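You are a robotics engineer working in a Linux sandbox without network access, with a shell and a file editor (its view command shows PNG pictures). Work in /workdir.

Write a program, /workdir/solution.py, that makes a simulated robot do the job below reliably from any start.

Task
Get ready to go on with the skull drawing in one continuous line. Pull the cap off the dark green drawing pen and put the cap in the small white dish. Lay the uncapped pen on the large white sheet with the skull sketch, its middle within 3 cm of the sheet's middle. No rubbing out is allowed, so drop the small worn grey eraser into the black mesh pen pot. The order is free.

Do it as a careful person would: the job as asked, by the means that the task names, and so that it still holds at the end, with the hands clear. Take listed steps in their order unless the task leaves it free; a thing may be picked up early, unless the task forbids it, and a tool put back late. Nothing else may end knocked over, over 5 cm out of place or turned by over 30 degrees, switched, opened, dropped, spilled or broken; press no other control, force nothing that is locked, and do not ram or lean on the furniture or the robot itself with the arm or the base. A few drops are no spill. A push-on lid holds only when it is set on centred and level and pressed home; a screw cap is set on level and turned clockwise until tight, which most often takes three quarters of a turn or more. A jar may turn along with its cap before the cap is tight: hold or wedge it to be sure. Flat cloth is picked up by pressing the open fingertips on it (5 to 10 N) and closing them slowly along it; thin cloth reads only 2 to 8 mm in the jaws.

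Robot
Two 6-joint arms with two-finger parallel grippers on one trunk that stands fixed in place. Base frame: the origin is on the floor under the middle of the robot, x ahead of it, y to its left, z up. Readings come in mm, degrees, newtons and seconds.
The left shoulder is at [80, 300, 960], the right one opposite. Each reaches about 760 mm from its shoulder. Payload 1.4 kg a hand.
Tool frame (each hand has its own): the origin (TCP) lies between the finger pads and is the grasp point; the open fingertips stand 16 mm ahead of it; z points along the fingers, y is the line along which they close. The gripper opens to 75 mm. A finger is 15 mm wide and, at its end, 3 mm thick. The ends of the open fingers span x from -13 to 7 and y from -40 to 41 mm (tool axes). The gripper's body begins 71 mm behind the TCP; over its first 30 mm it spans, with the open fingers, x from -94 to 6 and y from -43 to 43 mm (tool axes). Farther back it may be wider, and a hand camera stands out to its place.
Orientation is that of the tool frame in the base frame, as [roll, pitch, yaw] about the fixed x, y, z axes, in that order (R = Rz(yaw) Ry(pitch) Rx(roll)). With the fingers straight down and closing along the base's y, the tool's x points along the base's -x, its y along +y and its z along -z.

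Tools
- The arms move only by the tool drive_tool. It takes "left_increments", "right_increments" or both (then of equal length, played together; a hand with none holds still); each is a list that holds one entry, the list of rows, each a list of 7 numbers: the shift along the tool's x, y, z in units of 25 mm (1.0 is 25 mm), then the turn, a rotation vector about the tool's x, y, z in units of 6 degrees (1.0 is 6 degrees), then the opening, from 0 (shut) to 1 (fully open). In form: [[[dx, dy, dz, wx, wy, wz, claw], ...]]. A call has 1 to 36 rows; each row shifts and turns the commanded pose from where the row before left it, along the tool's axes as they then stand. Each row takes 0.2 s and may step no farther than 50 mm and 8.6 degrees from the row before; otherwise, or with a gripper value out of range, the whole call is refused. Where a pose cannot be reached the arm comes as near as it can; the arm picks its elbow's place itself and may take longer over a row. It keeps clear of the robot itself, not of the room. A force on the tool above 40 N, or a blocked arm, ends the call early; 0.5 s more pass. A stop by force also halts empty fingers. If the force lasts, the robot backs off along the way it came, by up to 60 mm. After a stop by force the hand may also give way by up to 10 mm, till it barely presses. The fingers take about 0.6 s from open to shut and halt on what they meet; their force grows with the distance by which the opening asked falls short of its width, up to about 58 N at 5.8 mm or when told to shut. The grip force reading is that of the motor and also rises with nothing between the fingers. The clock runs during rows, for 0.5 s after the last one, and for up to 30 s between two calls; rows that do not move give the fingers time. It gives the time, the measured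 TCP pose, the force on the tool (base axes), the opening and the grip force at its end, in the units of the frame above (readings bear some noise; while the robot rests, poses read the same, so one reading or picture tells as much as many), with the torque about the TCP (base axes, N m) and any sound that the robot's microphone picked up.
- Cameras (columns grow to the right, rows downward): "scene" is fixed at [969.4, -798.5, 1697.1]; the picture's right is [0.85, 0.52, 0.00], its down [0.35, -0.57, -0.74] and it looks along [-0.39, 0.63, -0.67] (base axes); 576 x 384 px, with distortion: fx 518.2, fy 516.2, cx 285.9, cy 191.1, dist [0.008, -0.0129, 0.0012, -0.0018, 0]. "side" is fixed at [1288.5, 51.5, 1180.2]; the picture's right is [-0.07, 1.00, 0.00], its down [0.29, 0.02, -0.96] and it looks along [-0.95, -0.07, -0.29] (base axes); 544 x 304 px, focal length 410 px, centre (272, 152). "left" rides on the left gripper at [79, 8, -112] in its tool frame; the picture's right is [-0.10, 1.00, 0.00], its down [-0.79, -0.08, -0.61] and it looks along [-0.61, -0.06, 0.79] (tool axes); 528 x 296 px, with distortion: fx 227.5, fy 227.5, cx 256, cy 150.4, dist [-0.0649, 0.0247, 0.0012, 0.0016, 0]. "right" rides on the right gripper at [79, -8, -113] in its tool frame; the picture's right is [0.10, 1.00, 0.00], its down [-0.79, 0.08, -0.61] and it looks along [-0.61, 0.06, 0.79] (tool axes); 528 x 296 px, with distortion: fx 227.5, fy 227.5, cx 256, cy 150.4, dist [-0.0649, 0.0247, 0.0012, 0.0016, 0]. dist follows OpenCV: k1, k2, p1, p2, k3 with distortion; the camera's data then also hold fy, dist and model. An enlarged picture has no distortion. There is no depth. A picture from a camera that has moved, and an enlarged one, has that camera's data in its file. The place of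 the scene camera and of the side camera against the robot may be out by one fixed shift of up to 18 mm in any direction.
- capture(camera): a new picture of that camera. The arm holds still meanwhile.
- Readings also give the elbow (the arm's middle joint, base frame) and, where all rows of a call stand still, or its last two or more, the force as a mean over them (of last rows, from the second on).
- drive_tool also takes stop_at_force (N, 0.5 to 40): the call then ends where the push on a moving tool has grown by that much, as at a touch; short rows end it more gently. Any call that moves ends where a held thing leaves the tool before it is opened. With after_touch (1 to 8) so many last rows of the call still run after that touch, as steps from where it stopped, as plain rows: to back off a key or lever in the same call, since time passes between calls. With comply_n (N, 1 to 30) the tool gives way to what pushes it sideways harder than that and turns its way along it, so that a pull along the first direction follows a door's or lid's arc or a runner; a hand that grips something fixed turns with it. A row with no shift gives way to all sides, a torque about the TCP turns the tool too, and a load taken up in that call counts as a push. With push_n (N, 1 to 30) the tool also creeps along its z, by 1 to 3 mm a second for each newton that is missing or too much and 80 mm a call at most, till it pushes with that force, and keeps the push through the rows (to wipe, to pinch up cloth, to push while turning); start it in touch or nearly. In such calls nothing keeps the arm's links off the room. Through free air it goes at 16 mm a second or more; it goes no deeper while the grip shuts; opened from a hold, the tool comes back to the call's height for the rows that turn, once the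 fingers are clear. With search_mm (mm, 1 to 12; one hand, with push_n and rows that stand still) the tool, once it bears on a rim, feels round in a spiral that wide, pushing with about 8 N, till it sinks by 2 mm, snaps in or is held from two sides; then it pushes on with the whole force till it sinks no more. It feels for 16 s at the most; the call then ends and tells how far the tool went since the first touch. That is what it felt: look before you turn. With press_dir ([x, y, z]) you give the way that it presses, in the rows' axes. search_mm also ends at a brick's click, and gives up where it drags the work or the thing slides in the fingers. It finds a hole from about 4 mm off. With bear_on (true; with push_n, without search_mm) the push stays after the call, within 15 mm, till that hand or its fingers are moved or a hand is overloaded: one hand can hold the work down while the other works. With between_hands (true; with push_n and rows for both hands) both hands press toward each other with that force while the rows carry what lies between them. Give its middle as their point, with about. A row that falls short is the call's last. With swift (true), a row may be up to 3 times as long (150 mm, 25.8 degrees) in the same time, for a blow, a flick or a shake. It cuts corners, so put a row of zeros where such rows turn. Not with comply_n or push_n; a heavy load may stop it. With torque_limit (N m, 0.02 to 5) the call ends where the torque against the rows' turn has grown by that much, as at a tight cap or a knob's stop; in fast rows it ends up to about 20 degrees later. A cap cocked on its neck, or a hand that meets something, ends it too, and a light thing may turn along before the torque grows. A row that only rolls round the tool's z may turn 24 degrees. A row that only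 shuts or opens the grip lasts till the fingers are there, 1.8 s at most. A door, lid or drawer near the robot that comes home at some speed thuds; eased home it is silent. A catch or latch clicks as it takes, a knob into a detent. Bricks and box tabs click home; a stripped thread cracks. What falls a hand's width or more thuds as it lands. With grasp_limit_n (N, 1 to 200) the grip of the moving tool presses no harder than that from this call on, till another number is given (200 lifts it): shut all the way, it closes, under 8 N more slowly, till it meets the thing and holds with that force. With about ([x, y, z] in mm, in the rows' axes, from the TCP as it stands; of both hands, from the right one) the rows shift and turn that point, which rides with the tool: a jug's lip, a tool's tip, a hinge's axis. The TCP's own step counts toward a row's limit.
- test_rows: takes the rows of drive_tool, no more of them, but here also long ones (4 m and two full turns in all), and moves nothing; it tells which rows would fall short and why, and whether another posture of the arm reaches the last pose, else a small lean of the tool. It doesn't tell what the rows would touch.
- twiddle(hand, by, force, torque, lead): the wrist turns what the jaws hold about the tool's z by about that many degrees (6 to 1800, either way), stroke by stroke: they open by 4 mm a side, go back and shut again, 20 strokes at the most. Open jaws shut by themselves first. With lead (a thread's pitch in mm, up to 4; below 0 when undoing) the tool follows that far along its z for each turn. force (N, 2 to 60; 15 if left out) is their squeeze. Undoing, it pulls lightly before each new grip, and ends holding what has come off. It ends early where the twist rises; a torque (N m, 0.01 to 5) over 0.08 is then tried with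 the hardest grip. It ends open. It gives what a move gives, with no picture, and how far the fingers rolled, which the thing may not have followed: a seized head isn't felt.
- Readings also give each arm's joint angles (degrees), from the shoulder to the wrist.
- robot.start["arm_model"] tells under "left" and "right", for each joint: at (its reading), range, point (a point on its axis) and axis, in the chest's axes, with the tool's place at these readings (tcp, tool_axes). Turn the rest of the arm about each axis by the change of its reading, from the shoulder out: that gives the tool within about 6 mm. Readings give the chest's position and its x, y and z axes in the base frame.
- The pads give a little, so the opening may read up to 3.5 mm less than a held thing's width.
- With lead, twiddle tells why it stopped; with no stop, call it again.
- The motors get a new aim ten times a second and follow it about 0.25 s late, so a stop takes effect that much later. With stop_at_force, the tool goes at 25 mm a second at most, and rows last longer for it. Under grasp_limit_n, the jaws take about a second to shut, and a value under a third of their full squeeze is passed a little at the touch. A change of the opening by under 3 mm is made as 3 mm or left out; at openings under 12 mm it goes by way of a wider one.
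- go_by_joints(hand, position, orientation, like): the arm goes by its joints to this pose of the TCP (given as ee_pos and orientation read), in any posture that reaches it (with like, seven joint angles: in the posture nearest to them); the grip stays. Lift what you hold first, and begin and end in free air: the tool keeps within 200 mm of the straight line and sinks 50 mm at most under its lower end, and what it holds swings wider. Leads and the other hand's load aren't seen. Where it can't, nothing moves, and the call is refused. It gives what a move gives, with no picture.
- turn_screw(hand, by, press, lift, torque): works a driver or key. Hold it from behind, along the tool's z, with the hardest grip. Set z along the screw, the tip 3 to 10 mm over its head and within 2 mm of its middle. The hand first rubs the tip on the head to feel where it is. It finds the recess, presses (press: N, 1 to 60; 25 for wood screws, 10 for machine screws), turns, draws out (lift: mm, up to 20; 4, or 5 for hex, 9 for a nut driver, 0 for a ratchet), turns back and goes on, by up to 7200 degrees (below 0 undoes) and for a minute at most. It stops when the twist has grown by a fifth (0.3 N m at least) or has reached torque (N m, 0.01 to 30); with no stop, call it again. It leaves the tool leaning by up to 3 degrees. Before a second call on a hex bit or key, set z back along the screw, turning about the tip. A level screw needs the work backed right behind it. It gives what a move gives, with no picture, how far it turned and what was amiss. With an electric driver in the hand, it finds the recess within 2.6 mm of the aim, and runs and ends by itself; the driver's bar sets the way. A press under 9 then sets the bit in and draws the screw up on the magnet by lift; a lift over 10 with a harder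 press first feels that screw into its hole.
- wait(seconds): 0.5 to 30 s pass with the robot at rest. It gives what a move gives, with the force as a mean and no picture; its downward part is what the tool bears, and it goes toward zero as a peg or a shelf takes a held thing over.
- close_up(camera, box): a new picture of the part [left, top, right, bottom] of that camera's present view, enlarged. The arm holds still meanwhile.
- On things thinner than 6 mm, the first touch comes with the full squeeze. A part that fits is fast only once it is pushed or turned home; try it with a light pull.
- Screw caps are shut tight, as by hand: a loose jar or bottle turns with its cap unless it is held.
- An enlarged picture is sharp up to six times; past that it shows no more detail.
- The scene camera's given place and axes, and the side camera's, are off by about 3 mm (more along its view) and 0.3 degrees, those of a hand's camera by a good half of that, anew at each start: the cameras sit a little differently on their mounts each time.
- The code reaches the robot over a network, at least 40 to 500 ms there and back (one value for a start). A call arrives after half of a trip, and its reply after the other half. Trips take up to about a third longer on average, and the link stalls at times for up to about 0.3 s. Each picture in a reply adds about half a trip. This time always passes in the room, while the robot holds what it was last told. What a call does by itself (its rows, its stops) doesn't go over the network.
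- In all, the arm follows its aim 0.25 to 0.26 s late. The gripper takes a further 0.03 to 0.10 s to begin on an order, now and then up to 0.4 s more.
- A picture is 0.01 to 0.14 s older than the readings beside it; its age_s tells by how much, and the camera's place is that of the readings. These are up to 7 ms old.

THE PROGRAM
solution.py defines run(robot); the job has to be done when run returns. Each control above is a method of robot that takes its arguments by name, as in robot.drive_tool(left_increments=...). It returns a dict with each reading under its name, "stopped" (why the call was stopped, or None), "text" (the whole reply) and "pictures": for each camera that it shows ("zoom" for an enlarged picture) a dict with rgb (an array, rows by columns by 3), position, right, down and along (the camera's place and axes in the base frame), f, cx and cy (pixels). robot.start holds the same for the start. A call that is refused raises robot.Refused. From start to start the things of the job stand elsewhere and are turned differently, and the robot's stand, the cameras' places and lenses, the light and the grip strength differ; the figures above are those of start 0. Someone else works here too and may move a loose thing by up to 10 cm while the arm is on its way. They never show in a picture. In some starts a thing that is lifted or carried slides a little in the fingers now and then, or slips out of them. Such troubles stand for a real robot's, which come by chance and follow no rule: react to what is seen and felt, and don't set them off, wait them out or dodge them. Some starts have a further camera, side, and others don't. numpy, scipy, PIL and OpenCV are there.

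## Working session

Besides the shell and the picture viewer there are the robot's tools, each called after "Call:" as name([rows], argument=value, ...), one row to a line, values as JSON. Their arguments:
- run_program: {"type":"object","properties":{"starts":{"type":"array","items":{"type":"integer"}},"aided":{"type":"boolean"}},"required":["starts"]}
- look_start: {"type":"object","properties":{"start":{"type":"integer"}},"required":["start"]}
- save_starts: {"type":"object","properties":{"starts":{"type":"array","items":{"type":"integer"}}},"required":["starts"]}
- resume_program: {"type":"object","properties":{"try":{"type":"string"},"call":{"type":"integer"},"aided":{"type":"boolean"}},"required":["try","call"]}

Start 0 reads:
t: 0.0
left_ee_pos: [397.5, 300.4, 886.0]
left_orientation: [179.6, 0.1, 179.6]
left_ft_force: [-0.5, 0.4, -0.2]
left_ft_torque: [-0.01, 0.0, 0.04]
left_gripper_width: 74.9
left_gripper_force: 0.2
left_joint angles: [0.2, 26.7, 0.0, 93.1, 60.1, 90.4, -0.2]
left_elbow: [199.0, 299.1, 1196.0]
right_ee_pos: [398.8, -302.8, 884.7]
right_orientation: [-179.6, 0.5, 180.0]
right_ft_force: [0.1, -0.6, -0.3]
right_ft_torque: [0.05, -0.01, -0.03]
right_gripper_width: 74.9
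right_gripper_force: 0.1
right_joint angles: [-0.2, 26.7, 0.0, 93.3, 59.6, 90.4, -0.2]
right_elbow: [199.0, -300.9, 1196.2]
chest position: [0.2, 0.0, 960.0]
chest axes: [[1.0, 0.0, 0.0], [0.0, 1.0, 0.0], [0.0, 0.0, 1.0]]
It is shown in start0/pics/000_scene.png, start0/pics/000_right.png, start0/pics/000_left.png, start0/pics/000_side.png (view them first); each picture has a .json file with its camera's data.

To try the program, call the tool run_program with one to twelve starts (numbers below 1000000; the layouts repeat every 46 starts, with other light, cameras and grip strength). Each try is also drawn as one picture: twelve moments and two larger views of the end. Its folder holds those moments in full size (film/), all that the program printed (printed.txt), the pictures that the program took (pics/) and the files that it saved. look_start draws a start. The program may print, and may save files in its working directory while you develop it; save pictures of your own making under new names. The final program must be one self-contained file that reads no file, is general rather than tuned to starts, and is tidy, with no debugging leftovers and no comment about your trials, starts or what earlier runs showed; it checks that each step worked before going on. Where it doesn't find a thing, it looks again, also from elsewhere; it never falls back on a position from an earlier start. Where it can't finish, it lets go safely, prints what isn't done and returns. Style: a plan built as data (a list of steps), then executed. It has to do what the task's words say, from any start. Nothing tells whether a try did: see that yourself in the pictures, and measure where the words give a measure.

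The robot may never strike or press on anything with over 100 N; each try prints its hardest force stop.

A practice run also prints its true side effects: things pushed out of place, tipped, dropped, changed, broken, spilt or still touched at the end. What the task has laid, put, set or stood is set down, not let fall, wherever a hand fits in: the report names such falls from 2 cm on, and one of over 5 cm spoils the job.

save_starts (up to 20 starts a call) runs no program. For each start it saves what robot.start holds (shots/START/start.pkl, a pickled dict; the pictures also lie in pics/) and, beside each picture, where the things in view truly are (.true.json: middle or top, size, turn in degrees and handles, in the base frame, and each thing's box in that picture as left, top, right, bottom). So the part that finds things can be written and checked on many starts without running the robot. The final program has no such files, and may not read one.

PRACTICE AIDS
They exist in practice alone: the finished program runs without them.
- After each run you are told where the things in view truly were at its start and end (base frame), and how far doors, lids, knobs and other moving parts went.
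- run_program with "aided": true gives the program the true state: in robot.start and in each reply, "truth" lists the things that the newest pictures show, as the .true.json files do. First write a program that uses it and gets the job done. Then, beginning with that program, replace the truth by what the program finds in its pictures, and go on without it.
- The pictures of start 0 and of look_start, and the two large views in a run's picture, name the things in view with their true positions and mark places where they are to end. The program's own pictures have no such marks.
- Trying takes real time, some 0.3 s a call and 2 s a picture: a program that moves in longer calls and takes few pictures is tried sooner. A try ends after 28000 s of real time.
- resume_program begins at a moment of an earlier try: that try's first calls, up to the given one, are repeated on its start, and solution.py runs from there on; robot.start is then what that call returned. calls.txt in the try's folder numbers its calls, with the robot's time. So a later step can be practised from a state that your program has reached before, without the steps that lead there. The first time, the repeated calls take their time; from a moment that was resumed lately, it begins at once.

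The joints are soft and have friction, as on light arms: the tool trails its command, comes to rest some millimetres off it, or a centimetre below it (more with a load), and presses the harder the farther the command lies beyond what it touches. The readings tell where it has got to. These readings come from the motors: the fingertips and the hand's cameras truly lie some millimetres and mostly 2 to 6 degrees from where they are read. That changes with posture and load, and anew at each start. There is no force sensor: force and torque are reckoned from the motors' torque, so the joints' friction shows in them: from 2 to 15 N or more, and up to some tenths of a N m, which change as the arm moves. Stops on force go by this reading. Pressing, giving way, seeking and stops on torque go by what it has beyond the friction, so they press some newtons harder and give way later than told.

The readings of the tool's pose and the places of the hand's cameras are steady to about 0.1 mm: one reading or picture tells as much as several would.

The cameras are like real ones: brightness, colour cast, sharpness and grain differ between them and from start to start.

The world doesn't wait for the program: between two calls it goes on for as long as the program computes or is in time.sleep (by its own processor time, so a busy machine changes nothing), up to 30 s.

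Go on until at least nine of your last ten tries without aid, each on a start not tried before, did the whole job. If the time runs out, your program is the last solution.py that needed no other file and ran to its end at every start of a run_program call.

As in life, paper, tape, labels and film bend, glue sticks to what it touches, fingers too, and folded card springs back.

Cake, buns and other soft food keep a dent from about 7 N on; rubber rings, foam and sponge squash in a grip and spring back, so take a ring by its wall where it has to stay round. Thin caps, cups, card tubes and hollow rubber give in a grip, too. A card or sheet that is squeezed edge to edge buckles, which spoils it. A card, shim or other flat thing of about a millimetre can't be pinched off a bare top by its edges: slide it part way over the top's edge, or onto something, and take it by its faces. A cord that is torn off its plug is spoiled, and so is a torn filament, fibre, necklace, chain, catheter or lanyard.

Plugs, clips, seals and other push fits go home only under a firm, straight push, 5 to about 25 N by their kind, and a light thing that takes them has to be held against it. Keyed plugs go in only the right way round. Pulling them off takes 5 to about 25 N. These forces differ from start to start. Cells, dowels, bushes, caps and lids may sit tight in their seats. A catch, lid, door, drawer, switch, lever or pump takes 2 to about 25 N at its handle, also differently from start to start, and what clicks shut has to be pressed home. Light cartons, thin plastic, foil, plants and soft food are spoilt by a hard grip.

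```bash
cd /workdir; ls -laR . | head -50; for f in start0/pics/*.json; do echo $f; cat $f; echo; done; nproc; python3 -V; pip list 2>/dev/null
```

```text
.:
total 16
drwxr-xr-x  4 agent agent 4096 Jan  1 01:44 .
drwxr-xr-x 22 root  root  4096 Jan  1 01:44 ..
drwxr-xr-x  2 agent agent 4096 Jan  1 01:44 pics
drwxr-xr-x  3 agent agent 4096 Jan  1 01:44 start0

./pics:
total 8
drwxr-xr-x 2 agent agent 4096 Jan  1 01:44 .
drwxr-xr-x 4 agent agent 4096 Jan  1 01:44 ..

./start0:
total 12
drwxr-xr-x 3 agent agent 4096 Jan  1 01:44 .
drwxr-xr-x 4 agent agent 4096 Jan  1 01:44 ..
drwxr-xr-x 2 agent agent 4096 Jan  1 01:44 pics

./start0/pics:
total 1068
drwxr-xr-x 2 agent agent   4096 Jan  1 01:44 .
drwxr-xr-x 3 agent agent   4096 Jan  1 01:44 ..
-rw-r--r-- 1 agent agent    272 Jan  1  1970 000_left.json
-rw-r--r-- 1 agent agent 210369 Jan  1  1970 000_left.png
-rw-r--r-- 1 agent agent    274 Jan  1  1970 000_right.json
-rw-r--r-- 1 agent agent 244981 Jan  1  1970 000_right.png
-rw-r--r-- 1 agent agent    274 Jan  1  1970 000_scene.json
-rw-r--r-- 1 agent agent 346837 Jan  1  1970 000_scene.png
-rw-r--r-- 1 agent agent    194 Jan  1  1970 000_side.json
-rw-r--r-- 1 agent agent 260709 Jan  1  1970 000_side.png
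start0/pics/000_left.json
{"position": [318.5, 307.0, 998.4], "right": [0.1054, 0.9944, 0.0096], "down": [0.7836, -0.089, 0.6148], "along": [0.6122, -0.0573, -0.7886], "f": 227.5, "cx": 256.0, "cy": 150.4, "fy": 227.5, "dist": [-0.0649, 0.0247, 0.0012, 0.0016, 0], "model": "radial", "age_s": 0.04}
start0/pics/000_right.json
{"position": [318.8, -310.0, 996.1], "right": [-0.0969, 0.9953, -0.0062], "down": [0.7805, 0.0798, 0.6201], "along": [0.6176, 0.0553, -0.7845], "f": 227.5, "cx": 256.0, "cy": 150.4, "fy": 227.5, "dist": [-0.0649, 0.0247, 0.0012, 0.0016, 0], "model": "radial", "age_s": 0.03}
start0/pics/000_scene.json
{"position": [969.4, -798.5, 1697.1], "right": [0.8512, 0.5249, 0.0], "down": [0.3539, -0.5739, -0.7385], "along": [-0.3876, 0.6286, -0.6743], "f": 518.2, "cx": 285.9, "cy": 191.1, "fy": 516.2, "dist": [0.008, -0.0129, 0.0012, -0.0018, 0], "model": "radial", "age_s": 0.095}
start0/pics/000_side.json
{"position": [1288.5, 51.5, 1180.2], "right": [-0.0737, 0.9973, 0.0], "down": [0.294, 0.0217, -0.9556], "along": [-0.953, -0.0704, -0.2948], "f": 409.5, "cx": 272.0, "cy": 152.0, "age_s": 0.064}
2
Python 3.13.15
```

View /workdir/start0/pics/000_scene.png

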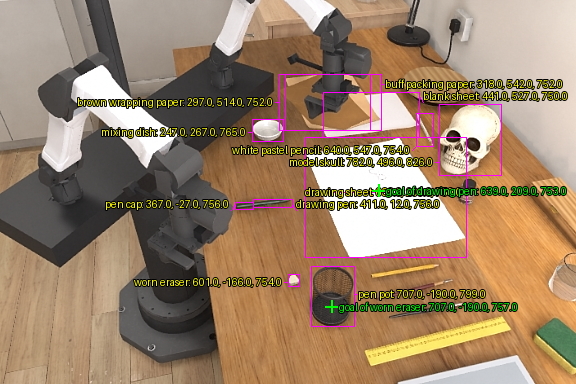

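View /workdir/start0/pics/000_right.png

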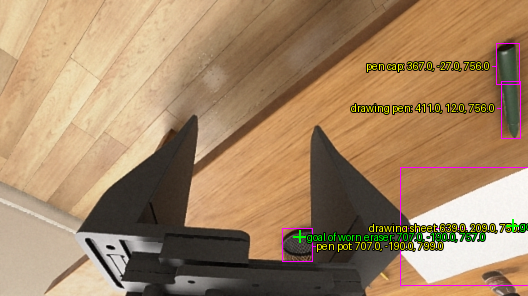

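View /workdir/start0/pics/000_left.png

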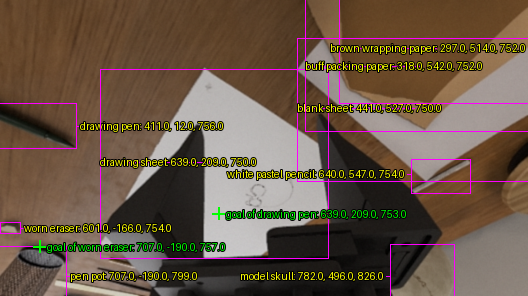

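View /workdir/start0/pics/000_side.png

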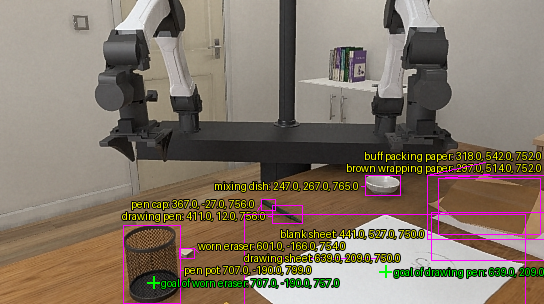

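Call:
save_starts(starts=[0,1,2,3,4,5,6,7,8,9,10,11,12,13,14,15,16,17,18,19])

```text
shots/0: start.pkl, pics/000_scene.true.json, pics/000_right.true.json, pics/000_left.true.json, pics/000_side.true.json
shots/1: start.pkl, pics/000_scene.true.json, pics/000_right.true.json, pics/000_left.true.json, pics/000_side.true.json
shots/2: start.pkl, pics/000_scene.true.json, pics/000_right.true.json, pics/000_left.true.json, pics/000_side.true.json
shots/3: start.pkl, pics/000_scene.true.json, pics/000_right.true.json, pics/000_left.true.json, pics/000_side.true.json
shots/4: start.pkl, pics/000_scene.true.json, pics/000_right.true.json, pics/000_left.true.json, pics/000_side.true.json
shots/5: start.pkl, pics/000_scene.true.json, pics/000_right.true.json, pics/000_left.true.json, pics/000_side.true.json
shots/6: start.pkl, pics/000_scene.true.json, pics/000_right.true.json, pics/000_left.true.json, pics/000_side.true.json
shots/7: start.pkl, pics/000_scene.true.json, pics/000_right.true.json, pics/000_left.true.json, pics/000_side.true.json
shots/8: start.pkl, pics/000_scene.true.json, pics/000_right.true.json, pics/000_left.true.json, pics/000_side.true.json
shots/9: start.pkl, pics/000_scene.true.json, pics/000_right.true.json, pics/000_left.true.json, pics/000_side.true.json
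shots/10: start.pkl, pics/000_scene.true.json, pics/000_right.true.json, pics/000_left.true.json, pics/000_side.true.json
shots/11: start.pkl, pics/000_scene.true.json, pics/000_right.true.json, pics/000_left.true.json, pics/000_side.true.json
shots/12: start.pkl, pics/000_scene.true.json, pics/000_right.true.json, pics/000_left.true.json, pics/000_side.true.json
shots/13: start.pkl, pics/000_scene.true.json, pics/000_right.true.json, pics/000_left.true.json, pics/000_side.true.json
shots/14: start.pkl, pics/000_scene.true.json, pics/000_right.true.json, pics/000_left.true.json, pics/000_side.true.json
shots/15: start.pkl, pics/000_scene.true.json, pics/000_right.true.json, pics/000_left.true.json, pics/000_side.true.json
shots/16: start.pkl, pics/000_scene.true.json, pics/000_right.true.json, pics/000_left.true.json, pics/000_side.true.json
shots/17: start.pkl, pics/000_scene.true.json, pics/000_right.true.json, pics/000_left.true.json, pics/000_side.true.json
shots/18: start.pkl, pics/000_scene.true.json, pics/000_right.true.json, pics/000_left.true.json, pics/000_side.true.json
shots/19: start.pkl, pics/000_scene.true.json, pics/000_right.true.json, pics/000_left.true.json, pics/000_side.true.json
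```

```bash
cd /workdir; ls -R shots/0; cat shots/0/pics/000_scene.true.json; echo; python3 -c "
import pickle
s=pickle.load(open('shots/0/start.pkl','rb'))
for k,v in s.items():
    if k=='pictures':
        for c,p in v.items(): print(c,{kk:(vv if kk!='rgb' else vv.shape) for kk,vv in p.items()})
    else: print(k,repr(v))
"
```

```text
shots/0:
pics
start.pkl

shots/0/pics:
000_left.json
000_left.png
000_left.true.json
000_right.json
000_right.png
000_right.true.json
000_scene.json
000_scene.png
000_scene.true.json
000_side.json
000_side.png
000_side.true.json
{"time_s": 0.0, "things": [{"name": "drawing pen", "centre": [411.0, 12.0, 756.0], "size": [12.0, 12.0, 130.0], "yaw": 133.0, "tilt": 89, "foot_top_z": [747.0, 765.0], "box": [253, 199, 292, 207]}, {"name": "mixing dish", "centre": [247.0, 267.0, 765.0], "size": [90.0, 88.0, 29.0], "yaw": -172.0, "tilt": 0, "foot_top_z": [750.0, 779.0], "box": [252, 119, 283, 141]}, {"name": "drawing sheet", "centre": [639.0, 209.0, 750.0], "corners": [[890.0, 169.0, 754.0], [593.0, 465.0, 754.0], [390.0, 250.0, 750.0], [679.0, -42.0, 758.0]], "top_z": 758.0, "own_corners": [[390.0, 250.0, 750.0], [679.0, -42.0, 758.0], [890.0, 169.0, 754.0], [593.0, 465.0, 754.0]], "lies_open": 1.0, "box": [305, 137, 466, 257]}, {"name": "worn eraser", "centre": [601.0, -166.0, 754.0], "size": [23.0, 28.0, 8.0], "yaw": -173.0, "tilt": 0, "foot_top_z": [750.0, 759.0], "box": [288, 274, 299, 286]}, {"name": "pen pot", "centre": [707.0, -190.0, 799.0], "size": [80.0, 80.0, 98.0], "yaw": -112.0, "tilt": 0, "foot_top_z": [750.0, 848.0], "box": [311, 266, 354, 326]}, {"name": "blank sheet", "centre": [441.0, 527.0, 750.0], "corners": [[620.0, 555.0, 757.0], [475.0, 706.0, 750.0], [262.0, 500.0, 750.0], [407.0, 349.0, 753.0]], "top_z": 757.0, "own_corners":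 [[262.0, 500.0, 750.0], [407.0, 349.0, 753.0], [620.0, 555.0, 757.0], [475.0, 706.0, 750.0]], "lies_open": 1.0, "box": [323, 92, 419, 137]}, {"name": "brown wrapping paper", "centre": [297.0, 514.0, 752.0], "corners": [[475.0, 516.0, 753.0], [217.0, 689.0, 756.0], [133.0, 507.0, 750.0], [395.0, 394.0, 758.0]], "top_z": 759.0, "own_corners": [[133.0, 507.0, 750.0], [330.0, 389.0, 752.0], [475.0, 516.0, 753.0], [217.0, 689.0, 756.0]], "lies_open": 1.0, "box": [279, 74, 370, 130]}, {"name": "buff packing paper", "centre": [318.0, 542.0, 752.0], "corners": [[509.0, 515.0, 761.0], [286.0, 745.0, 756.0], [117.0, 575.0, 756.0], [341.0, 357.0, 760.0]], "top_z": 761.0, "own_corners": [[117.0, 575.0, 756.0], [341.0, 357.0, 760.0], [509.0, 515.0, 761.0], [286.0, 745.0, 756.0]], "lies_open": 1.0, "box": [285, 74, 381, 130]}, {"name": "pen cap", "centre": [367.0, -27.0, 756.0], "size": [16.0, 13.0, 44.0], "yaw": 133.0, "tilt": 89, "foot_top_z": [746.0, 766.0], "box": [235, 202, 253, 209]}, {"name": "white pastel pencil", "centre": [640.0, 547.0, 754.0], "size": [7.0, 8.0, 168.0], "yaw": -52.0, "tilt": 90, "foot_top_z": [750.0, 757.0], "box": [416, 113, 433, 146]}, {"name": "model skull", "centre": [782.0, 496.0, 826.0], "size": [132.0, 223.0, 152.0], "yaw": -5.0, "tilt": 0, "foot_top_z": [750.0, 902.0], "box": [439, 104, 501, 175]}]}
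stopped None
text 't: 0.0\nleft_ee_pos: [397.5, 300.4, 886.0]\nleft_orientation: [179.6, 0.1, 179.6]\nleft_ft_force: [-0.5, 0.4, -0.2]\nleft_ft_torque: [-0.01, 0.0, 0.04]\nleft_gripper_width: 74.9\nleft_gripper_force: 0.2\nleft_joint angles: [0.2, 26.7, 0.0, 93.1, 60.1, 90.4, -0.2]\nleft_elbow: [199.0, 299.1, 1196.0]\nright_ee_pos: [398.8, -302.8, 884.7]\nright_orientation: [-179.6, 0.5, 180.0]\nright_ft_force: [0.1, -0.6, -0.3]\nright_ft_torque: [0.05, -0.01, -0.03]\nright_gripper_width: 74.9\nright_gripper_force: 0.1\nright_joint angles: [-0.2, 26.7, 0.0, 93.3, 59.6, 90.4, -0.2]\nright_elbow: [199.0, -300.9, 1196.2]\nchest position: [0.2, 0.0, 960.0]\nchest axes: [[1.0, 0.0, 0.0], [0.0, 1.0, 0.0], [0.0, 0.0, 1.0]]'
t 0.0
left_ee_pos [397.5, 300.4, 886.0]
left_orientation [179.6, 0.1, 179.6]
left_ft_force [-0.5, 0.4, -0.2]
left_ft_torque [-0.01, 0.0, 0.04]
left_gripper_width 74.9
left_gripper_force 0.2
left_joint angles [0.2, 26.7, 0.0, 93.1, 60.1, 90.4, -0.2]
left_elbow [199.0, 299.1, 1196.0]
right_ee_pos [398.8, -302.8, 884.7]
right_orientation [-179.6, 0.5, 180.0]
right_ft_force [0.1, -0.6, -0.3]
right_ft_torque [0.05, -0.01, -0.03]
right_gripper_width 74.9
right_gripper_force 0.1
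right_joint angles [-0.2, 26.7, 0.0, 93.3, 59.6, 90.4, -0.2]
right_elbow [199.0, -300.9, 1196.2]
chest position [0.2, 0.0, 960.0]
chest axes [[1.0, 0.0, 0.0], [0.0, 1.0, 0.0], [0.0, 0.0, 1.0]]
scene {'position': array([ 969.4, -798.5, 1697.1]), 'right': array([0.8512, 0.5249, 0.    ]), 'down': array([ 0.3539, -0.5739, -0.7385]), 'along': array([-0.3876,  0.6286, -0.6743]), 'f': 518.2, 'cx': 285.9, 'cy': 191.1, 'fy': 516.2, 'dist': array([ 0.008 , -0.0129,  0.0012, -0.0018,  0.    ]), 'model': 'radial', 'age_s': 0.095, 'rgb': (384, 576, 3)}
right {'position': array([ 318.8, -310. ,  996.1]), 'right': array([-0.0969,  0.9953, -0.0062]), 'down': array([0.7805, 0.0798, 0.6201]), 'along': array([ 0.6176,  0.0553, -0.7845]), 'f': 227.5, 'cx': 256.0, 'cy': 150.4, 'fy': 227.5, 'dist': array([-0.0649,  0.0247,  0.0012,  0.0016,  0.    ]), 'model': 'radial', 'age_s': 0.03, 'rgb': (296, 528, 3)}
left {'position': array([318.5, 307. , 998.4]), 'right': array([0.1054, 0.9944, 0.0096]), 'down': array([ 0.7836, -0.089 ,  0.6148]), 'along': array([ 0.6122, -0.0573, -0.7886]), 'f': 227.5, 'cx': 256.0, 'cy': 150.4, 'fy': 227.5, 'dist': array([-0.0649,  0.0247,  0.0012,  0.0016,  0.    ]), 'model': 'radial', 'age_s': 0.04, 'rgb': (296, 528, 3)}
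side {'position': array([1288.5,   51.5, 1180.2]), 'right': array([-0.0737,  0.9973,  0.    ]), 'down': array([ 0.294 ,  0.0217, -0.9556]), 'along': array([-0.953 , -0.0704, -0.2948]), 'f': 409.5, 'cx': 272.0, 'cy': 152.0, 'age_s': 0.064, 'rgb': (304, 544, 3)}
arm_model {'left': {'at': [0.21, 26.67, 0.0, 93.09, 60.14, 90.45, -0.22], 'range': [[-148.0, 173.0], [-88.0, 118.0], [0.0, 0.0], [2.0, 175.0], [-88.0, 88.0], [2.0, 178.0], [-118.0, 118.0]], 'point': [[60.0, 300.0, -40.9], [80.0, 299.9, 0.0], [80.0, 299.9, 0.0], [198.5, 299.5, 235.9], [441.0, 298.6, 166.4], [480.6, 298.5, 92.4], [441.1, 298.9, 57.1]], 'axis': [[0.0, 0.0, -1.0], [0.0036, 1.0, 0.0], [0.0, 0.0, 0.0], [0.0036, 1.0, 0.0], [0.0036, 1.0, 0.0], [1.0, -0.0036, 0.0016], [-0.0016, -0.0078, 1.0]], 'slides': [False, False, False, False, False, False, False], 'tcp': [397.4, 300.3, -74.0], 'tool_axes': [[-1.0, 0.0075, -0.0016], [0.0075, 0.9999, 0.0078], [0.0016, 0.0078, -1.0]]}, 'right': {'at': [-0.24, 26.71, 0.0, 93.27, 59.57, 90.37, -0.24], 'range': [[-148.0, 173.0], [-88.0, 118.0], [0.0, 0.0], [2.0, 175.0], [-88.0, 88.0], [2.0, 178.0], [-118.0, 118.0]], 'point': [[60.0, -300.0, -40.9], [80.0, -300.1, 0.0], [80.0, -300.1, 0.0], [198.7, -300.6, 235.8], [440.9, -301.6, 165.4], [480.9, -301.8, 91.7], [441.7, -301.8, 56.1]], 'axis': [[0.0, 0.0, 1.0], [0.0042, 1.0, 0.0], [0.0, 0.0, 0.0], [0.0042, 1.0, 0.0], [0.0042, 1.0, 0.0], [-1.0, 0.0042, -0.0079], [0.0079, -0.0065, -0.9999]], 'slides': [False, False, False, False, False, False, False], 'tcp': [398.8, -302.7, -75.3], 'tool_axes': [[-1.0, 0.0, -0.0079], [0.0001, 1.0, -0.0065], [0.0079, -0.0065, -0.9999]]}}
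```

```bash
cd /workdir; cat > /tmp/summ.py <<'E'
import json,glob,sys,pickle,os
for i in sorted(int(x) for x in os.listdir('shots')):
    d={}
    for f in glob.glob(f'shots/{i}/pics/*.true.json'):
        for t in json.load(open(f))['things']:
            d.setdefault(t['name'],t)
    s=pickle.load(open(f'shots/{i}/start.pkl','rb'))
    print('==',i,list(s['pictures']),s['left_ee_pos'],s['right_ee_pos'],s['pictures']['scene']['position'],s['pictures']['scene']['rgb'].shape,s['pictures']['scene']['f'])
    for n in ['drawing pen','pen cap','mixing dish','drawing sheet','worn eraser','pen pot']:
        t=d.get(n)
        if t: print('   ',n,t['centre'],t.get('size'),t.get('yaw'),t.get('tilt'),t.get('own_corners',''))
        else: print('   ',n,'MISSING')
    print('    others',[ (n,d[n]['centre']) for n in d if n not in ['drawing pen','pen cap','mixing dish','drawing sheet','worn eraser','pen pot']])
E
python3 /tmp/summ.py
python3 -c "
from PIL import Image
for k in range(0,20,4):
    M=Image.new('RGB',(1728,1152))
    for j in range(4):
        im=Image.open(f'shots/{k+j}/pics/000_scene.png').convert('RGB')
        im=im.resize((int(im.width*1.5),int(im.height*1.5)),Image.LANCZOS)
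        M.paste(im,((j%2)*864,(j//2)*576))
    M.save(f'/tmp/m{k}.png')
"
```

```text
== 0 ['scene', 'right', 'left', 'side'] [397.5, 300.4, 886.0] [398.8, -302.8, 884.7] [ 969.4 -798.5 1697.1] (384, 576, 3) 518.2
    drawing pen [411.0, 12.0, 756.0] [12.0, 12.0, 130.0] 133.0 89 
    pen cap [367.0, -27.0, 756.0] [16.0, 13.0, 44.0] 133.0 89 
    mixing dish [247.0, 267.0, 765.0] [90.0, 88.0, 29.0] -172.0 0 
    drawing sheet [639.0, 209.0, 750.0] None None None [[390.0, 250.0, 750.0], [679.0, -42.0, 758.0], [890.0, 169.0, 754.0], [593.0, 465.0, 754.0]]
    worn eraser [601.0, -166.0, 754.0] [23.0, 28.0, 8.0] -173.0 0 
    pen pot [707.0, -190.0, 799.0] [80.0, 80.0, 98.0] -112.0 0 
    others [('blank sheet', [441.0, 527.0, 750.0]), ('brown wrapping paper', [297.0, 514.0, 752.0]), ('buff packing paper', [318.0, 542.0, 752.0]), ('white pastel pencil', [640.0, 547.0, 754.0]), ('model skull', [782.0, 496.0, 826.0])]
== 1 ['scene', 'right', 'left', 'side'] [398.4, 303.6, 885.4] [397.0, -299.7, 884.2] [1029.4 -363.1 1411.5] (384, 576, 3) 518.2
    drawing pen [411.0, 12.0, 756.0] [12.0, 12.0, 130.0] 133.0 89 
    pen cap [367.0, -27.0, 756.0] [16.0, 13.0, 44.0] 133.0 89 
    mixing dish [219.0, 141.0, 765.0] [90.0, 88.0, 29.0] 150.0 0 
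    drawing sheet [639.0, 209.0, 750.0] None None None [[390.0, 250.0, 750.0], [679.0, -42.0, 758.0], [890.0, 169.0, 754.0], [593.0, 465.0, 754.0]]
    worn eraser [508.0, -81.0, 754.0] [23.0, 28.0, 8.0] 14.0 0 
    pen pot [600.0, -188.0, 799.0] [80.0, 80.0, 98.0] -178.0 0 
    others [('blank sheet', [441.0, 527.0, 750.0]), ('brown wrapping paper', [297.0, 514.0, 752.0]), ('buff packing paper', [318.0, 542.0, 752.0]), ('white pastel pencil', [640.0, 547.0, 754.0]), ('model skull', [782.0, 496.0, 826.0])]
== 2 ['scene', 'right', 'left', 'side'] [398.3, 300.0, 885.7] [398.6, -300.3, 884.4] [1013.1  117.9 1570.1] (384, 576, 3) 464.5
    drawing pen [447.0, 48.0, 756.0] [12.0, 12.0, 130.0] 133.0 89 
    pen cap [402.0, 9.0, 756.0] [16.0, 13.0, 44.0] 133.0 89 
    mixing dish [250.0, 248.0, 765.0] [90.0, 88.0, 29.0] -131.0 0 
    drawing sheet [674.0, 245.0, 750.0] None None None [[425.0, 285.0, 750.0], [714.0, -7.0, 758.0], [925.0, 204.0, 754.0], [628.0, 501.0, 754.0]]
    worn eraser [416.0, -84.0, 754.0] [23.0, 28.0, 8.0] -88.0 0 
    pen pot [688.0, -128.0, 799.0] [80.0, 80.0, 98.0] -85.0 0 
    others [('brown wrapping paper', [333.0, 550.0, 752.0]), ('blank sheet', [477.0, 563.0, 750.0]), ('buff packing paper', [354.0, 578.0, 752.0]), ('white pastel pencil', [675.0, 582.0, 754.0])]
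== 3 ['scene', 'right', 'left', 'side'] [396.9, 300.7, 885.7] [397.1, -302.6, 884.7] [1023.3   50.5 1483.9] (384, 576, 3) 472.3
    drawing pen [376.0, 48.0, 756.0] [12.0, 12.0, 130.0] 133.0 89 
    pen cap [332.0, 9.0, 756.0] [16.0, 13.0, 44.0] 133.0 89 
    mixing dish [249.0, 139.0, 765.0] [90.0, 88.0, 29.0] -82.0 0 
    drawing sheet [603.0, 245.0, 750.0] None None None [[354.0, 285.0, 750.0], [643.0, -7.0, 758.0], [854.0, 204.0, 754.0], [557.0, 501.0, 754.0]]
    worn eraser [545.0, -215.0, 754.0] [23.0, 28.0, 8.0] -117.0 0 
    pen pot [510.0, -78.0, 799.0] [80.0, 80.0, 98.0] -175.0 0 
    others [('blank sheet', [406.0, 563.0, 750.0]), ('brown wrapping paper', [262.0, 550.0, 752.0]), ('buff packing paper', [283.0, 578.0, 752.0]), ('white pastel pencil', [605.0, 582.0, 754.0]), ('ink bottle cap', [809.0, 341.0, 803.0]), ('ink bottle', [809.0, 341.0, 778.0]), ('model skull', [747.0, 531.0, 826.0])]
== 4 ['scene', 'right', 'left', 'side'] [397.5, 300.6, 885.2] [397.4, -300.9, 884.2] [ 950.    94.6 1552.7] (384, 576, 3) 425.2
    drawing pen [411.0, 12.0, 756.0] [12.0, 12.0, 130.0] 133.0 89 
    pen cap [367.0, -27.0, 756.0] [16.0, 13.0, 44.0] 133.0 89 
    mixing dish [301.0, 132.0, 765.0] [90.0, 88.0, 29.0] -87.0 0 
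    drawing sheet [639.0, 209.0, 750.0] None None None [[390.0, 250.0, 750.0], [679.0, -42.0, 758.0], [890.0, 169.0, 754.0], [593.0, 465.0, 754.0]]
    worn eraser [473.0, -228.0, 754.0] [23.0, 28.0, 8.0] -149.0 0 
    pen pot [512.0, -99.0, 799.0] [80.0, 80.0, 98.0] 143.0 0 
    others [('blank sheet', [441.0, 527.0, 750.0]), ('brown wrapping paper', [297.0, 514.0, 752.0]), ('buff packing paper', [318.0, 542.0, 752.0]), ('white pastel pencil', [640.0, 547.0, 754.0]), ('model skull', [782.0, 496.0, 826.0])]
== 5 ['scene', 'right', 'left', 'side'] [398.1, 303.2, 885.6] [396.5, -302.8, 884.7] [1136.1 -122.4 1385. ] (384, 576, 3) 498.4
    drawing pen [411.0, 12.0, 756.0] [12.0, 12.0, 130.0] 133.0 89 
    pen cap [367.0, -27.0, 756.0] [16.0, 13.0, 44.0] 133.0 89 
    mixing dish [327.0, 144.0, 765.0] [90.0, 88.0, 29.0] -149.0 0 
    drawing sheet [639.0, 209.0, 750.0] None None None [[390.0, 250.0, 750.0], [679.0, -42.0, 758.0], [890.0, 169.0, 754.0], [593.0, 465.0, 754.0]]
    worn eraser [474.0, -40.0, 754.0] [23.0, 28.0, 8.0] 167.0 0 
    pen pot [657.0, -170.0, 799.0] [80.0, 80.0, 98.0] -3.0 0 
    others [('blank sheet', [441.0, 527.0, 750.0]), ('brown wrapping paper', [297.0, 514.0, 752.0]), ('buff packing paper', [318.0, 542.0, 752.0]), ('white pastel pencil', [640.0, 547.0, 754.0]), ('model skull', [782.0, 496.0, 826.0])]
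== 6 ['scene', 'right', 'left', 'side'] [397.7, 302.5, 885.1] [397.2, -299.3, 884.2] [1044.6  -88.2 1508.2] (384, 576, 3) 483.4
    drawing pen [411.0, 12.0, 756.0] [12.0, 12.0, 130.0] 133.0 89 
    pen cap [367.0, -27.0, 756.0] [16.0, 13.0, 44.0] 133.0 89 
    mixing dish [402.0, 99.0, 765.0] [90.0, 88.0, 29.0] -60.0 0 
    drawing sheet [639.0, 209.0, 750.0] None None None [[390.0, 250.0, 750.0], [679.0, -42.0, 758.0], [890.0, 169.0, 754.0], [593.0, 465.0, 754.0]]
    worn eraser [360.0, -128.0, 754.0] [23.0, 28.0, 8.0] -109.0 0 
    pen pot [630.0, -170.0, 799.0] [80.0, 80.0, 98.0] 24.0 0 
    others [('blank sheet', [441.0, 527.0, 750.0]), ('brown wrapping paper', [297.0, 514.0, 752.0]), ('buff packing paper', [318.0, 542.0, 752.0]), ('white pastel pencil', [640.0, 547.0, 754.0]), ('model skull', [782.0, 496.0, 826.0])]
== 7 ['scene', 'right', 'left', 'side'] [399.3, 300.4, 885.1] [397.2, -300.8, 884.3] [ 921.9   26.6 1586.5] (384, 576, 3) 491.6
    drawing pen [376.0, 48.0, 756.0] [12.0, 12.0, 130.0] 133.0 89 
    pen cap [332.0, 9.0, 756.0] [16.0, 13.0, 44.0] 133.0 89 
    mixing dish [346.0, 197.0, 765.0] [90.0, 88.0, 29.0] 176.0 0 
    drawing sheet [603.0, 245.0, 750.0] None None None [[354.0, 285.0, 750.0], [643.0, -7.0, 758.0], [854.0, 204.0, 754.0], [557.0, 501.0, 754.0]]
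    worn eraser [530.0, -234.0, 754.0] [23.0, 28.0, 8.0] 131.0 0 
    pen pot [596.0, -107.0, 799.0] [80.0, 80.0, 98.0] 158.0 0 
    others [('blank sheet', [406.0, 563.0, 750.0]), ('brown wrapping paper', [262.0, 550.0, 752.0]), ('buff packing paper', [283.0, 578.0, 752.0]), ('white pastel pencil', [605.0, 582.0, 754.0]), ('ink bottle cap', [809.0, 341.0, 803.0]), ('ink bottle', [809.0, 341.0, 778.0]), ('model skull', [747.0, 531.0, 826.0])]
== 8 ['scene', 'right', 'left', 'side'] [396.5, 300.2, 884.5] [394.1, -299.5, 884.3] [ 808.6  391.5 1554.9] (384, 576, 3) 397.8
    drawing pen [411.0, 12.0, 756.0] [12.0, 12.0, 130.0] 133.0 89 
    pen cap [367.0, -27.0, 756.0] [16.0, 13.0, 44.0] 133.0 89 
    mixing dish [383.0, 109.0, 765.0] [90.0, 88.0, 29.0] 75.0 0 
    drawing sheet [639.0, 209.0, 750.0] None None None [[390.0, 250.0, 750.0], [679.0, -42.0, 758.0], [890.0, 169.0, 754.0], [593.0, 465.0, 754.0]]
    worn eraser [649.0, -129.0, 754.0] [23.0, 28.0, 8.0] 151.0 0 
    pen pot [675.0, -228.0, 799.0] [80.0, 80.0, 98.0] 142.0 0 
    others [('blank sheet', [441.0, 527.0, 750.0]), ('brown wrapping paper', [297.0, 514.0, 752.0]), ('buff packing paper', [318.0, 542.0, 752.0]), ('white pastel pencil', [640.0, 547.0, 754.0]), ('model skull', [782.0, 496.0, 826.0])]
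== 9 ['scene', 'right', 'left', 'side'] [400.0, 299.8, 898.5] [398.6, -302.3, 884.5] [1018.2  295.  1479.8] (384, 576, 3) 428.2
    drawing pen [447.0, 48.0, 756.0] [12.0, 12.0, 130.0] 133.0 89 
    pen cap [402.0, 9.0, 756.0] [16.0, 13.0, 44.0] 133.0 89 
    mixing dish [403.0, 208.0, 765.0] [90.0, 88.0, 29.0] -95.0 0 
    drawing sheet [674.0, 245.0, 750.0] None None None [[425.0, 285.0, 750.0], [714.0, -7.0, 758.0], [925.0, 204.0, 754.0], [628.0, 501.0, 754.0]]
    worn eraser [486.0, -9.0, 754.0] [23.0, 28.0, 8.0] -54.0 0 
    pen pot [600.0, -9.0, 799.0] [80.0, 80.0, 98.0] -26.0 0 
    others [('brown wrapping paper', [333.0, 550.0, 752.0]), ('blank sheet', [477.0, 563.0, 750.0]), ('buff packing paper', [354.0, 578.0, 752.0]), ('white pastel pencil', [675.0, 582.0, 754.0])]
== 10 ['scene', 'right', 'left', 'side'] [398.8, 299.3, 884.7] [397.5, -301.3, 884.3] [1029.6  286.2 1472.1] (384, 576, 3) 396.2
    drawing pen [447.0, 48.0, 756.0] [12.0, 12.0, 130.0] 133.0 89 
    pen cap [402.0, 9.0, 756.0] [16.0, 13.0, 44.0] 133.0 89 
    mixing dish [313.0, 197.0, 765.0] [90.0, 88.0, 29.0] 63.0 0 
    drawing sheet [674.0, 245.0, 750.0] None None None [[425.0, 285.0, 750.0], [714.0, -7.0, 758.0], [925.0, 204.0, 754.0], [628.0, 501.0, 754.0]]
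    worn eraser [563.0, 43.0, 754.0] [23.0, 28.0, 8.0] 177.0 0 
    pen pot [610.0, -167.0, 799.0] [80.0, 80.0, 98.0] -122.0 0 
    others [('brown wrapping paper', [333.0, 550.0, 752.0]), ('blank sheet', [477.0, 563.0, 750.0]), ('buff packing paper', [354.0, 578.0, 752.0]), ('white pastel pencil', [675.0, 582.0, 754.0])]
== 11 ['scene', 'right', 'left', 'side'] [396.6, 299.9, 885.1] [396.2, -300.6, 883.9] [1090.6 -195.  1414.5] (384, 576, 3) 518.2
    drawing pen [447.0, 48.0, 756.0] [12.0, 12.0, 130.0] 133.0 89 
    pen cap [402.0, 9.0, 756.0] [16.0, 13.0, 44.0] 133.0 89 
    mixing dish [278.0, 162.0, 765.0] [90.0, 88.0, 29.0] 134.0 0 
    drawing sheet [674.0, 245.0, 750.0] None None None [[425.0, 285.0, 750.0], [714.0, -7.0, 758.0], [925.0, 204.0, 754.0], [628.0, 501.0, 754.0]]
    worn eraser [585.0, -35.0, 754.0] [23.0, 28.0, 8.0] -9.0 0 
    pen pot [609.0, -152.0, 799.0] [80.0, 80.0, 98.0] -96.0 0 
    others [('brown wrapping paper', [333.0, 550.0, 752.0]), ('blank sheet', [477.0, 563.0, 750.0]), ('buff packing paper', [354.0, 578.0, 752.0]), ('white pastel pencil', [675.0, 582.0, 754.0])]
== 12 ['scene', 'right', 'left', 'side'] [398.3, 301.3, 885.7] [398.7, -299.5, 884.7] [ 587.5 -512.2 1576.9] (384, 576, 3) 517.0
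    drawing pen [447.0, 48.0, 756.0] [12.0, 12.0, 130.0] 133.0 89 
    pen cap [402.0, 9.0, 756.0] [16.0, 13.0, 44.0] 133.0 89 
    mixing dish [354.0, 260.0, 765.0] [90.0, 88.0, 29.0] 6.0 0 
    drawing sheet [674.0, 245.0, 750.0] None None None [[425.0, 285.0, 750.0], [714.0, -7.0, 758.0], [925.0, 204.0, 754.0], [628.0, 501.0, 754.0]]
    worn eraser [444.0, -41.0, 754.0] [23.0, 28.0, 8.0] -127.0 0 
    pen pot [672.0, -190.0, 799.0] [80.0, 80.0, 98.0] -161.0 0 
    others [('brown wrapping paper', [333.0, 550.0, 752.0]), ('blank sheet', [477.0, 563.0, 750.0]), ('buff packing paper', [354.0, 578.0, 752.0]), ('white pastel pencil', [675.0, 582.0, 754.0])]
== 13 ['scene', 'right', 'left', 'side'] [393.4, 300.9, 889.6] [397.9, -299.9, 884.8] [1092.4  205.4 1379.9] (384, 576, 3) 457.5
    drawing pen [411.0, 12.0, 756.0] [12.0, 12.0, 130.0] 133.0 89 
    pen cap [367.0, -27.0, 756.0] [16.0, 13.0, 44.0] 133.0 89 
    mixing dish [278.0, 77.0, 765.0] [90.0, 88.0, 29.0] 91.0 0 
    drawing sheet [639.0, 209.0, 750.0] None None None [[390.0, 250.0, 750.0], [679.0, -42.0, 758.0], [890.0, 169.0, 754.0], [593.0, 465.0, 754.0]]
    worn eraser [509.0, -256.0, 754.0] [23.0, 28.0, 8.0] 175.0 0 
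    pen pot [640.0, -121.0, 799.0] [80.0, 80.0, 98.0] 2.0 0 
    others [('blank sheet', [441.0, 527.0, 750.0]), ('brown wrapping paper', [297.0, 514.0, 752.0]), ('buff packing paper', [318.0, 542.0, 752.0]), ('white pastel pencil', [640.0, 547.0, 754.0]), ('model skull', [782.0, 496.0, 826.0])]
== 14 ['scene', 'right', 'left', 'side'] [396.1, 299.8, 884.8] [397.6, -301.1, 884.3] [ 929.   -69.8 1562.2] (384, 576, 3) 444.4
    drawing pen [376.0, 48.0, 756.0] [12.0, 12.0, 130.0] 133.0 89 
    pen cap [332.0, 9.0, 756.0] [16.0, 13.0, 44.0] 133.0 89 
    mixing dish [262.0, 223.0, 765.0] [90.0, 88.0, 29.0] -142.0 0 
    drawing sheet [603.0, 245.0, 750.0] None None None [[354.0, 285.0, 750.0], [643.0, -7.0, 758.0], [854.0, 204.0, 754.0], [557.0, 501.0, 754.0]]
    worn eraser [546.0, -6.0, 754.0] [23.0, 28.0, 8.0] 44.0 0 
    pen pot [617.0, -101.0, 799.0] [80.0, 80.0, 98.0] 8.0 0 
    others [('blank sheet', [406.0, 563.0, 750.0]), ('brown wrapping paper', [262.0, 550.0, 752.0]), ('buff packing paper', [283.0, 578.0, 752.0]), ('white pastel pencil', [605.0, 582.0, 754.0]), ('ink bottle cap', [809.0, 341.0, 803.0]), ('ink bottle', [809.0, 341.0, 778.0]), ('model skull', [747.0, 531.0, 826.0])]
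== 15 ['scene', 'right', 'left', 'side'] [396.3, 300.3, 885.9] [397.9, -302.9, 884.9] [1163.7 -205.7 1367. ] (384, 576, 3) 489.0
    drawing pen [447.0, -23.0, 756.0] [12.0, 12.0, 130.0] 133.0 89 
    pen cap [402.0, -62.0, 756.0] [16.0, 13.0, 44.0] 133.0 89 
    mixing dish [305.0, 225.0, 765.0] [90.0, 88.0, 29.0] -116.0 0 
    drawing sheet [674.0, 174.0, 750.0] None None None [[425.0, 215.0, 750.0], [714.0, -77.0, 758.0], [925.0, 133.0, 754.0], [628.0, 430.0, 754.0]]
    worn eraser [601.0, -312.0, 754.0] [23.0, 28.0, 8.0] 122.0 0 
    pen pot [554.0, -148.0, 799.0] [80.0, 80.0, 98.0] 129.0 0 
    others [('brown wrapping paper', [333.0, 479.0, 752.0]), ('blank sheet', [477.0, 492.0, 750.0]), ('buff packing paper', [354.0, 507.0, 752.0]), ('white pastel pencil', [675.0, 512.0, 754.0])]
== 16 ['scene', 'right', 'left', 'side'] [396.4, 299.6, 884.9] [394.2, -302.7, 884.7] [1097.7  -84.2 1352.1] (384, 576, 3) 485.5
    drawing pen [411.0, 12.0, 756.0] [12.0, 12.0, 130.0] 133.0 89 
    pen cap [367.0, -27.0, 756.0] [16.0, 13.0, 44.0] 133.0 89 
    mixing dish [247.0, 253.0, 765.0] [90.0, 88.0, 29.0] -150.0 0 
    drawing sheet [639.0, 209.0, 750.0] None None None [[390.0, 250.0, 750.0], [679.0, -42.0, 758.0], [890.0, 169.0, 754.0], [593.0, 465.0, 754.0]]
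    worn eraser [553.0, -134.0, 754.0] [23.0, 28.0, 8.0] -45.0 0 
    pen pot [527.0, -53.0, 799.0] [80.0, 80.0, 98.0] 54.0 0 
    others [('blank sheet', [441.0, 527.0, 750.0]), ('brown wrapping paper', [297.0, 514.0, 752.0]), ('buff packing paper', [318.0, 542.0, 752.0]), ('white pastel pencil', [640.0, 547.0, 754.0]), ('model skull', [782.0, 496.0, 826.0])]
== 17 ['scene', 'right', 'left', 'side'] [396.6, 297.9, 884.8] [396.9, -299.3, 884.4] [ 901.9  -65.8 1574.7] (384, 576, 3) 481.4
    drawing pen [376.0, 48.0, 756.0] [12.0, 12.0, 130.0] 133.0 89 
    pen cap [332.0, 9.0, 756.0] [16.0, 13.0, 44.0] 133.0 89 
    mixing dish [288.0, 190.0, 765.0] [90.0, 88.0, 29.0] -70.0 0 
    drawing sheet [603.0, 245.0, 750.0] None None None [[354.0, 285.0, 750.0], [643.0, -7.0, 758.0], [854.0, 204.0, 754.0], [557.0, 501.0, 754.0]]
    worn eraser [505.0, -205.0, 754.0] [23.0, 28.0, 8.0] -157.0 0 
    pen pot [583.0, -51.0, 799.0] [80.0, 80.0, 98.0] 17.0 0 
    others [('blank sheet', [406.0, 563.0, 750.0]), ('brown wrapping paper', [262.0, 550.0, 752.0]), ('buff packing paper', [283.0, 578.0, 752.0]), ('white pastel pencil', [605.0, 582.0, 754.0]), ('ink bottle cap', [809.0, 341.0, 803.0]), ('ink bottle', [809.0, 341.0, 778.0]), ('model skull', [747.0, 531.0, 826.0])]
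== 18 ['scene', 'right', 'left', 'side'] [397.7, 299.3, 885.3] [397.8, -302.1, 884.7] [ 980.6 -376.4 1486.5] (384, 576, 3) 472.3
    drawing pen [411.0, 12.0, 756.0] [12.0, 12.0, 130.0] 133.0 89 
    pen cap [367.0, -27.0, 756.0] [16.0, 13.0, 44.0] 133.0 89 
    mixing dish [280.0, 243.0, 765.0] [90.0, 88.0, 29.0] -37.0 0 
    drawing sheet [639.0, 209.0, 750.0] None None None [[390.0, 250.0, 750.0], [679.0, -42.0, 758.0], [890.0, 169.0, 754.0], [593.0, 465.0, 754.0]]
    worn eraser [503.0, 2.0, 754.0] [23.0, 28.0, 8.0] 115.0 0 
    pen pot [672.0, -188.0, 799.0] [80.0, 80.0, 98.0] -1.0 0 
    others [('blank sheet', [441.0, 527.0, 750.0]), ('brown wrapping paper', [297.0, 514.0, 752.0]), ('buff packing paper', [318.0, 542.0, 752.0]), ('white pastel pencil', [640.0, 547.0, 754.0]), ('model skull', [782.0, 496.0, 826.0])]
== 19 ['scene', 'right', 'left', 'side'] [393.7, 297.3, 889.2] [398.0, -299.9, 884.5] [ 911.3 -538.7 1457.9] (384, 576, 3) 518.2
    drawing pen [447.0, 48.0, 756.0] [12.0, 12.0, 130.0] 133.0 89 
    pen cap [402.0, 9.0, 756.0] [16.0, 13.0, 44.0] 133.0 89 
    mixing dish [258.0, 175.0, 765.0] [90.0, 88.0, 29.0] -60.0 0 
    drawing sheet [674.0, 245.0, 750.0] None None None [[425.0, 285.0, 750.0], [714.0, -7.0, 758.0], [925.0, 204.0, 754.0], [628.0, 501.0, 754.0]]
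    worn eraser [558.0, -25.0, 754.0] [23.0, 28.0, 8.0] 98.0 0 
    pen pot [716.0, -182.0, 799.0] [80.0, 80.0, 98.0] 163.0 0 
    others [('brown wrapping paper', [333.0, 550.0, 752.0]), ('blank sheet', [477.0, 563.0, 750.0]), ('buff packing paper', [354.0, 578.0, 752.0]), ('white pastel pencil', [675.0, 582.0, 754.0])]
```

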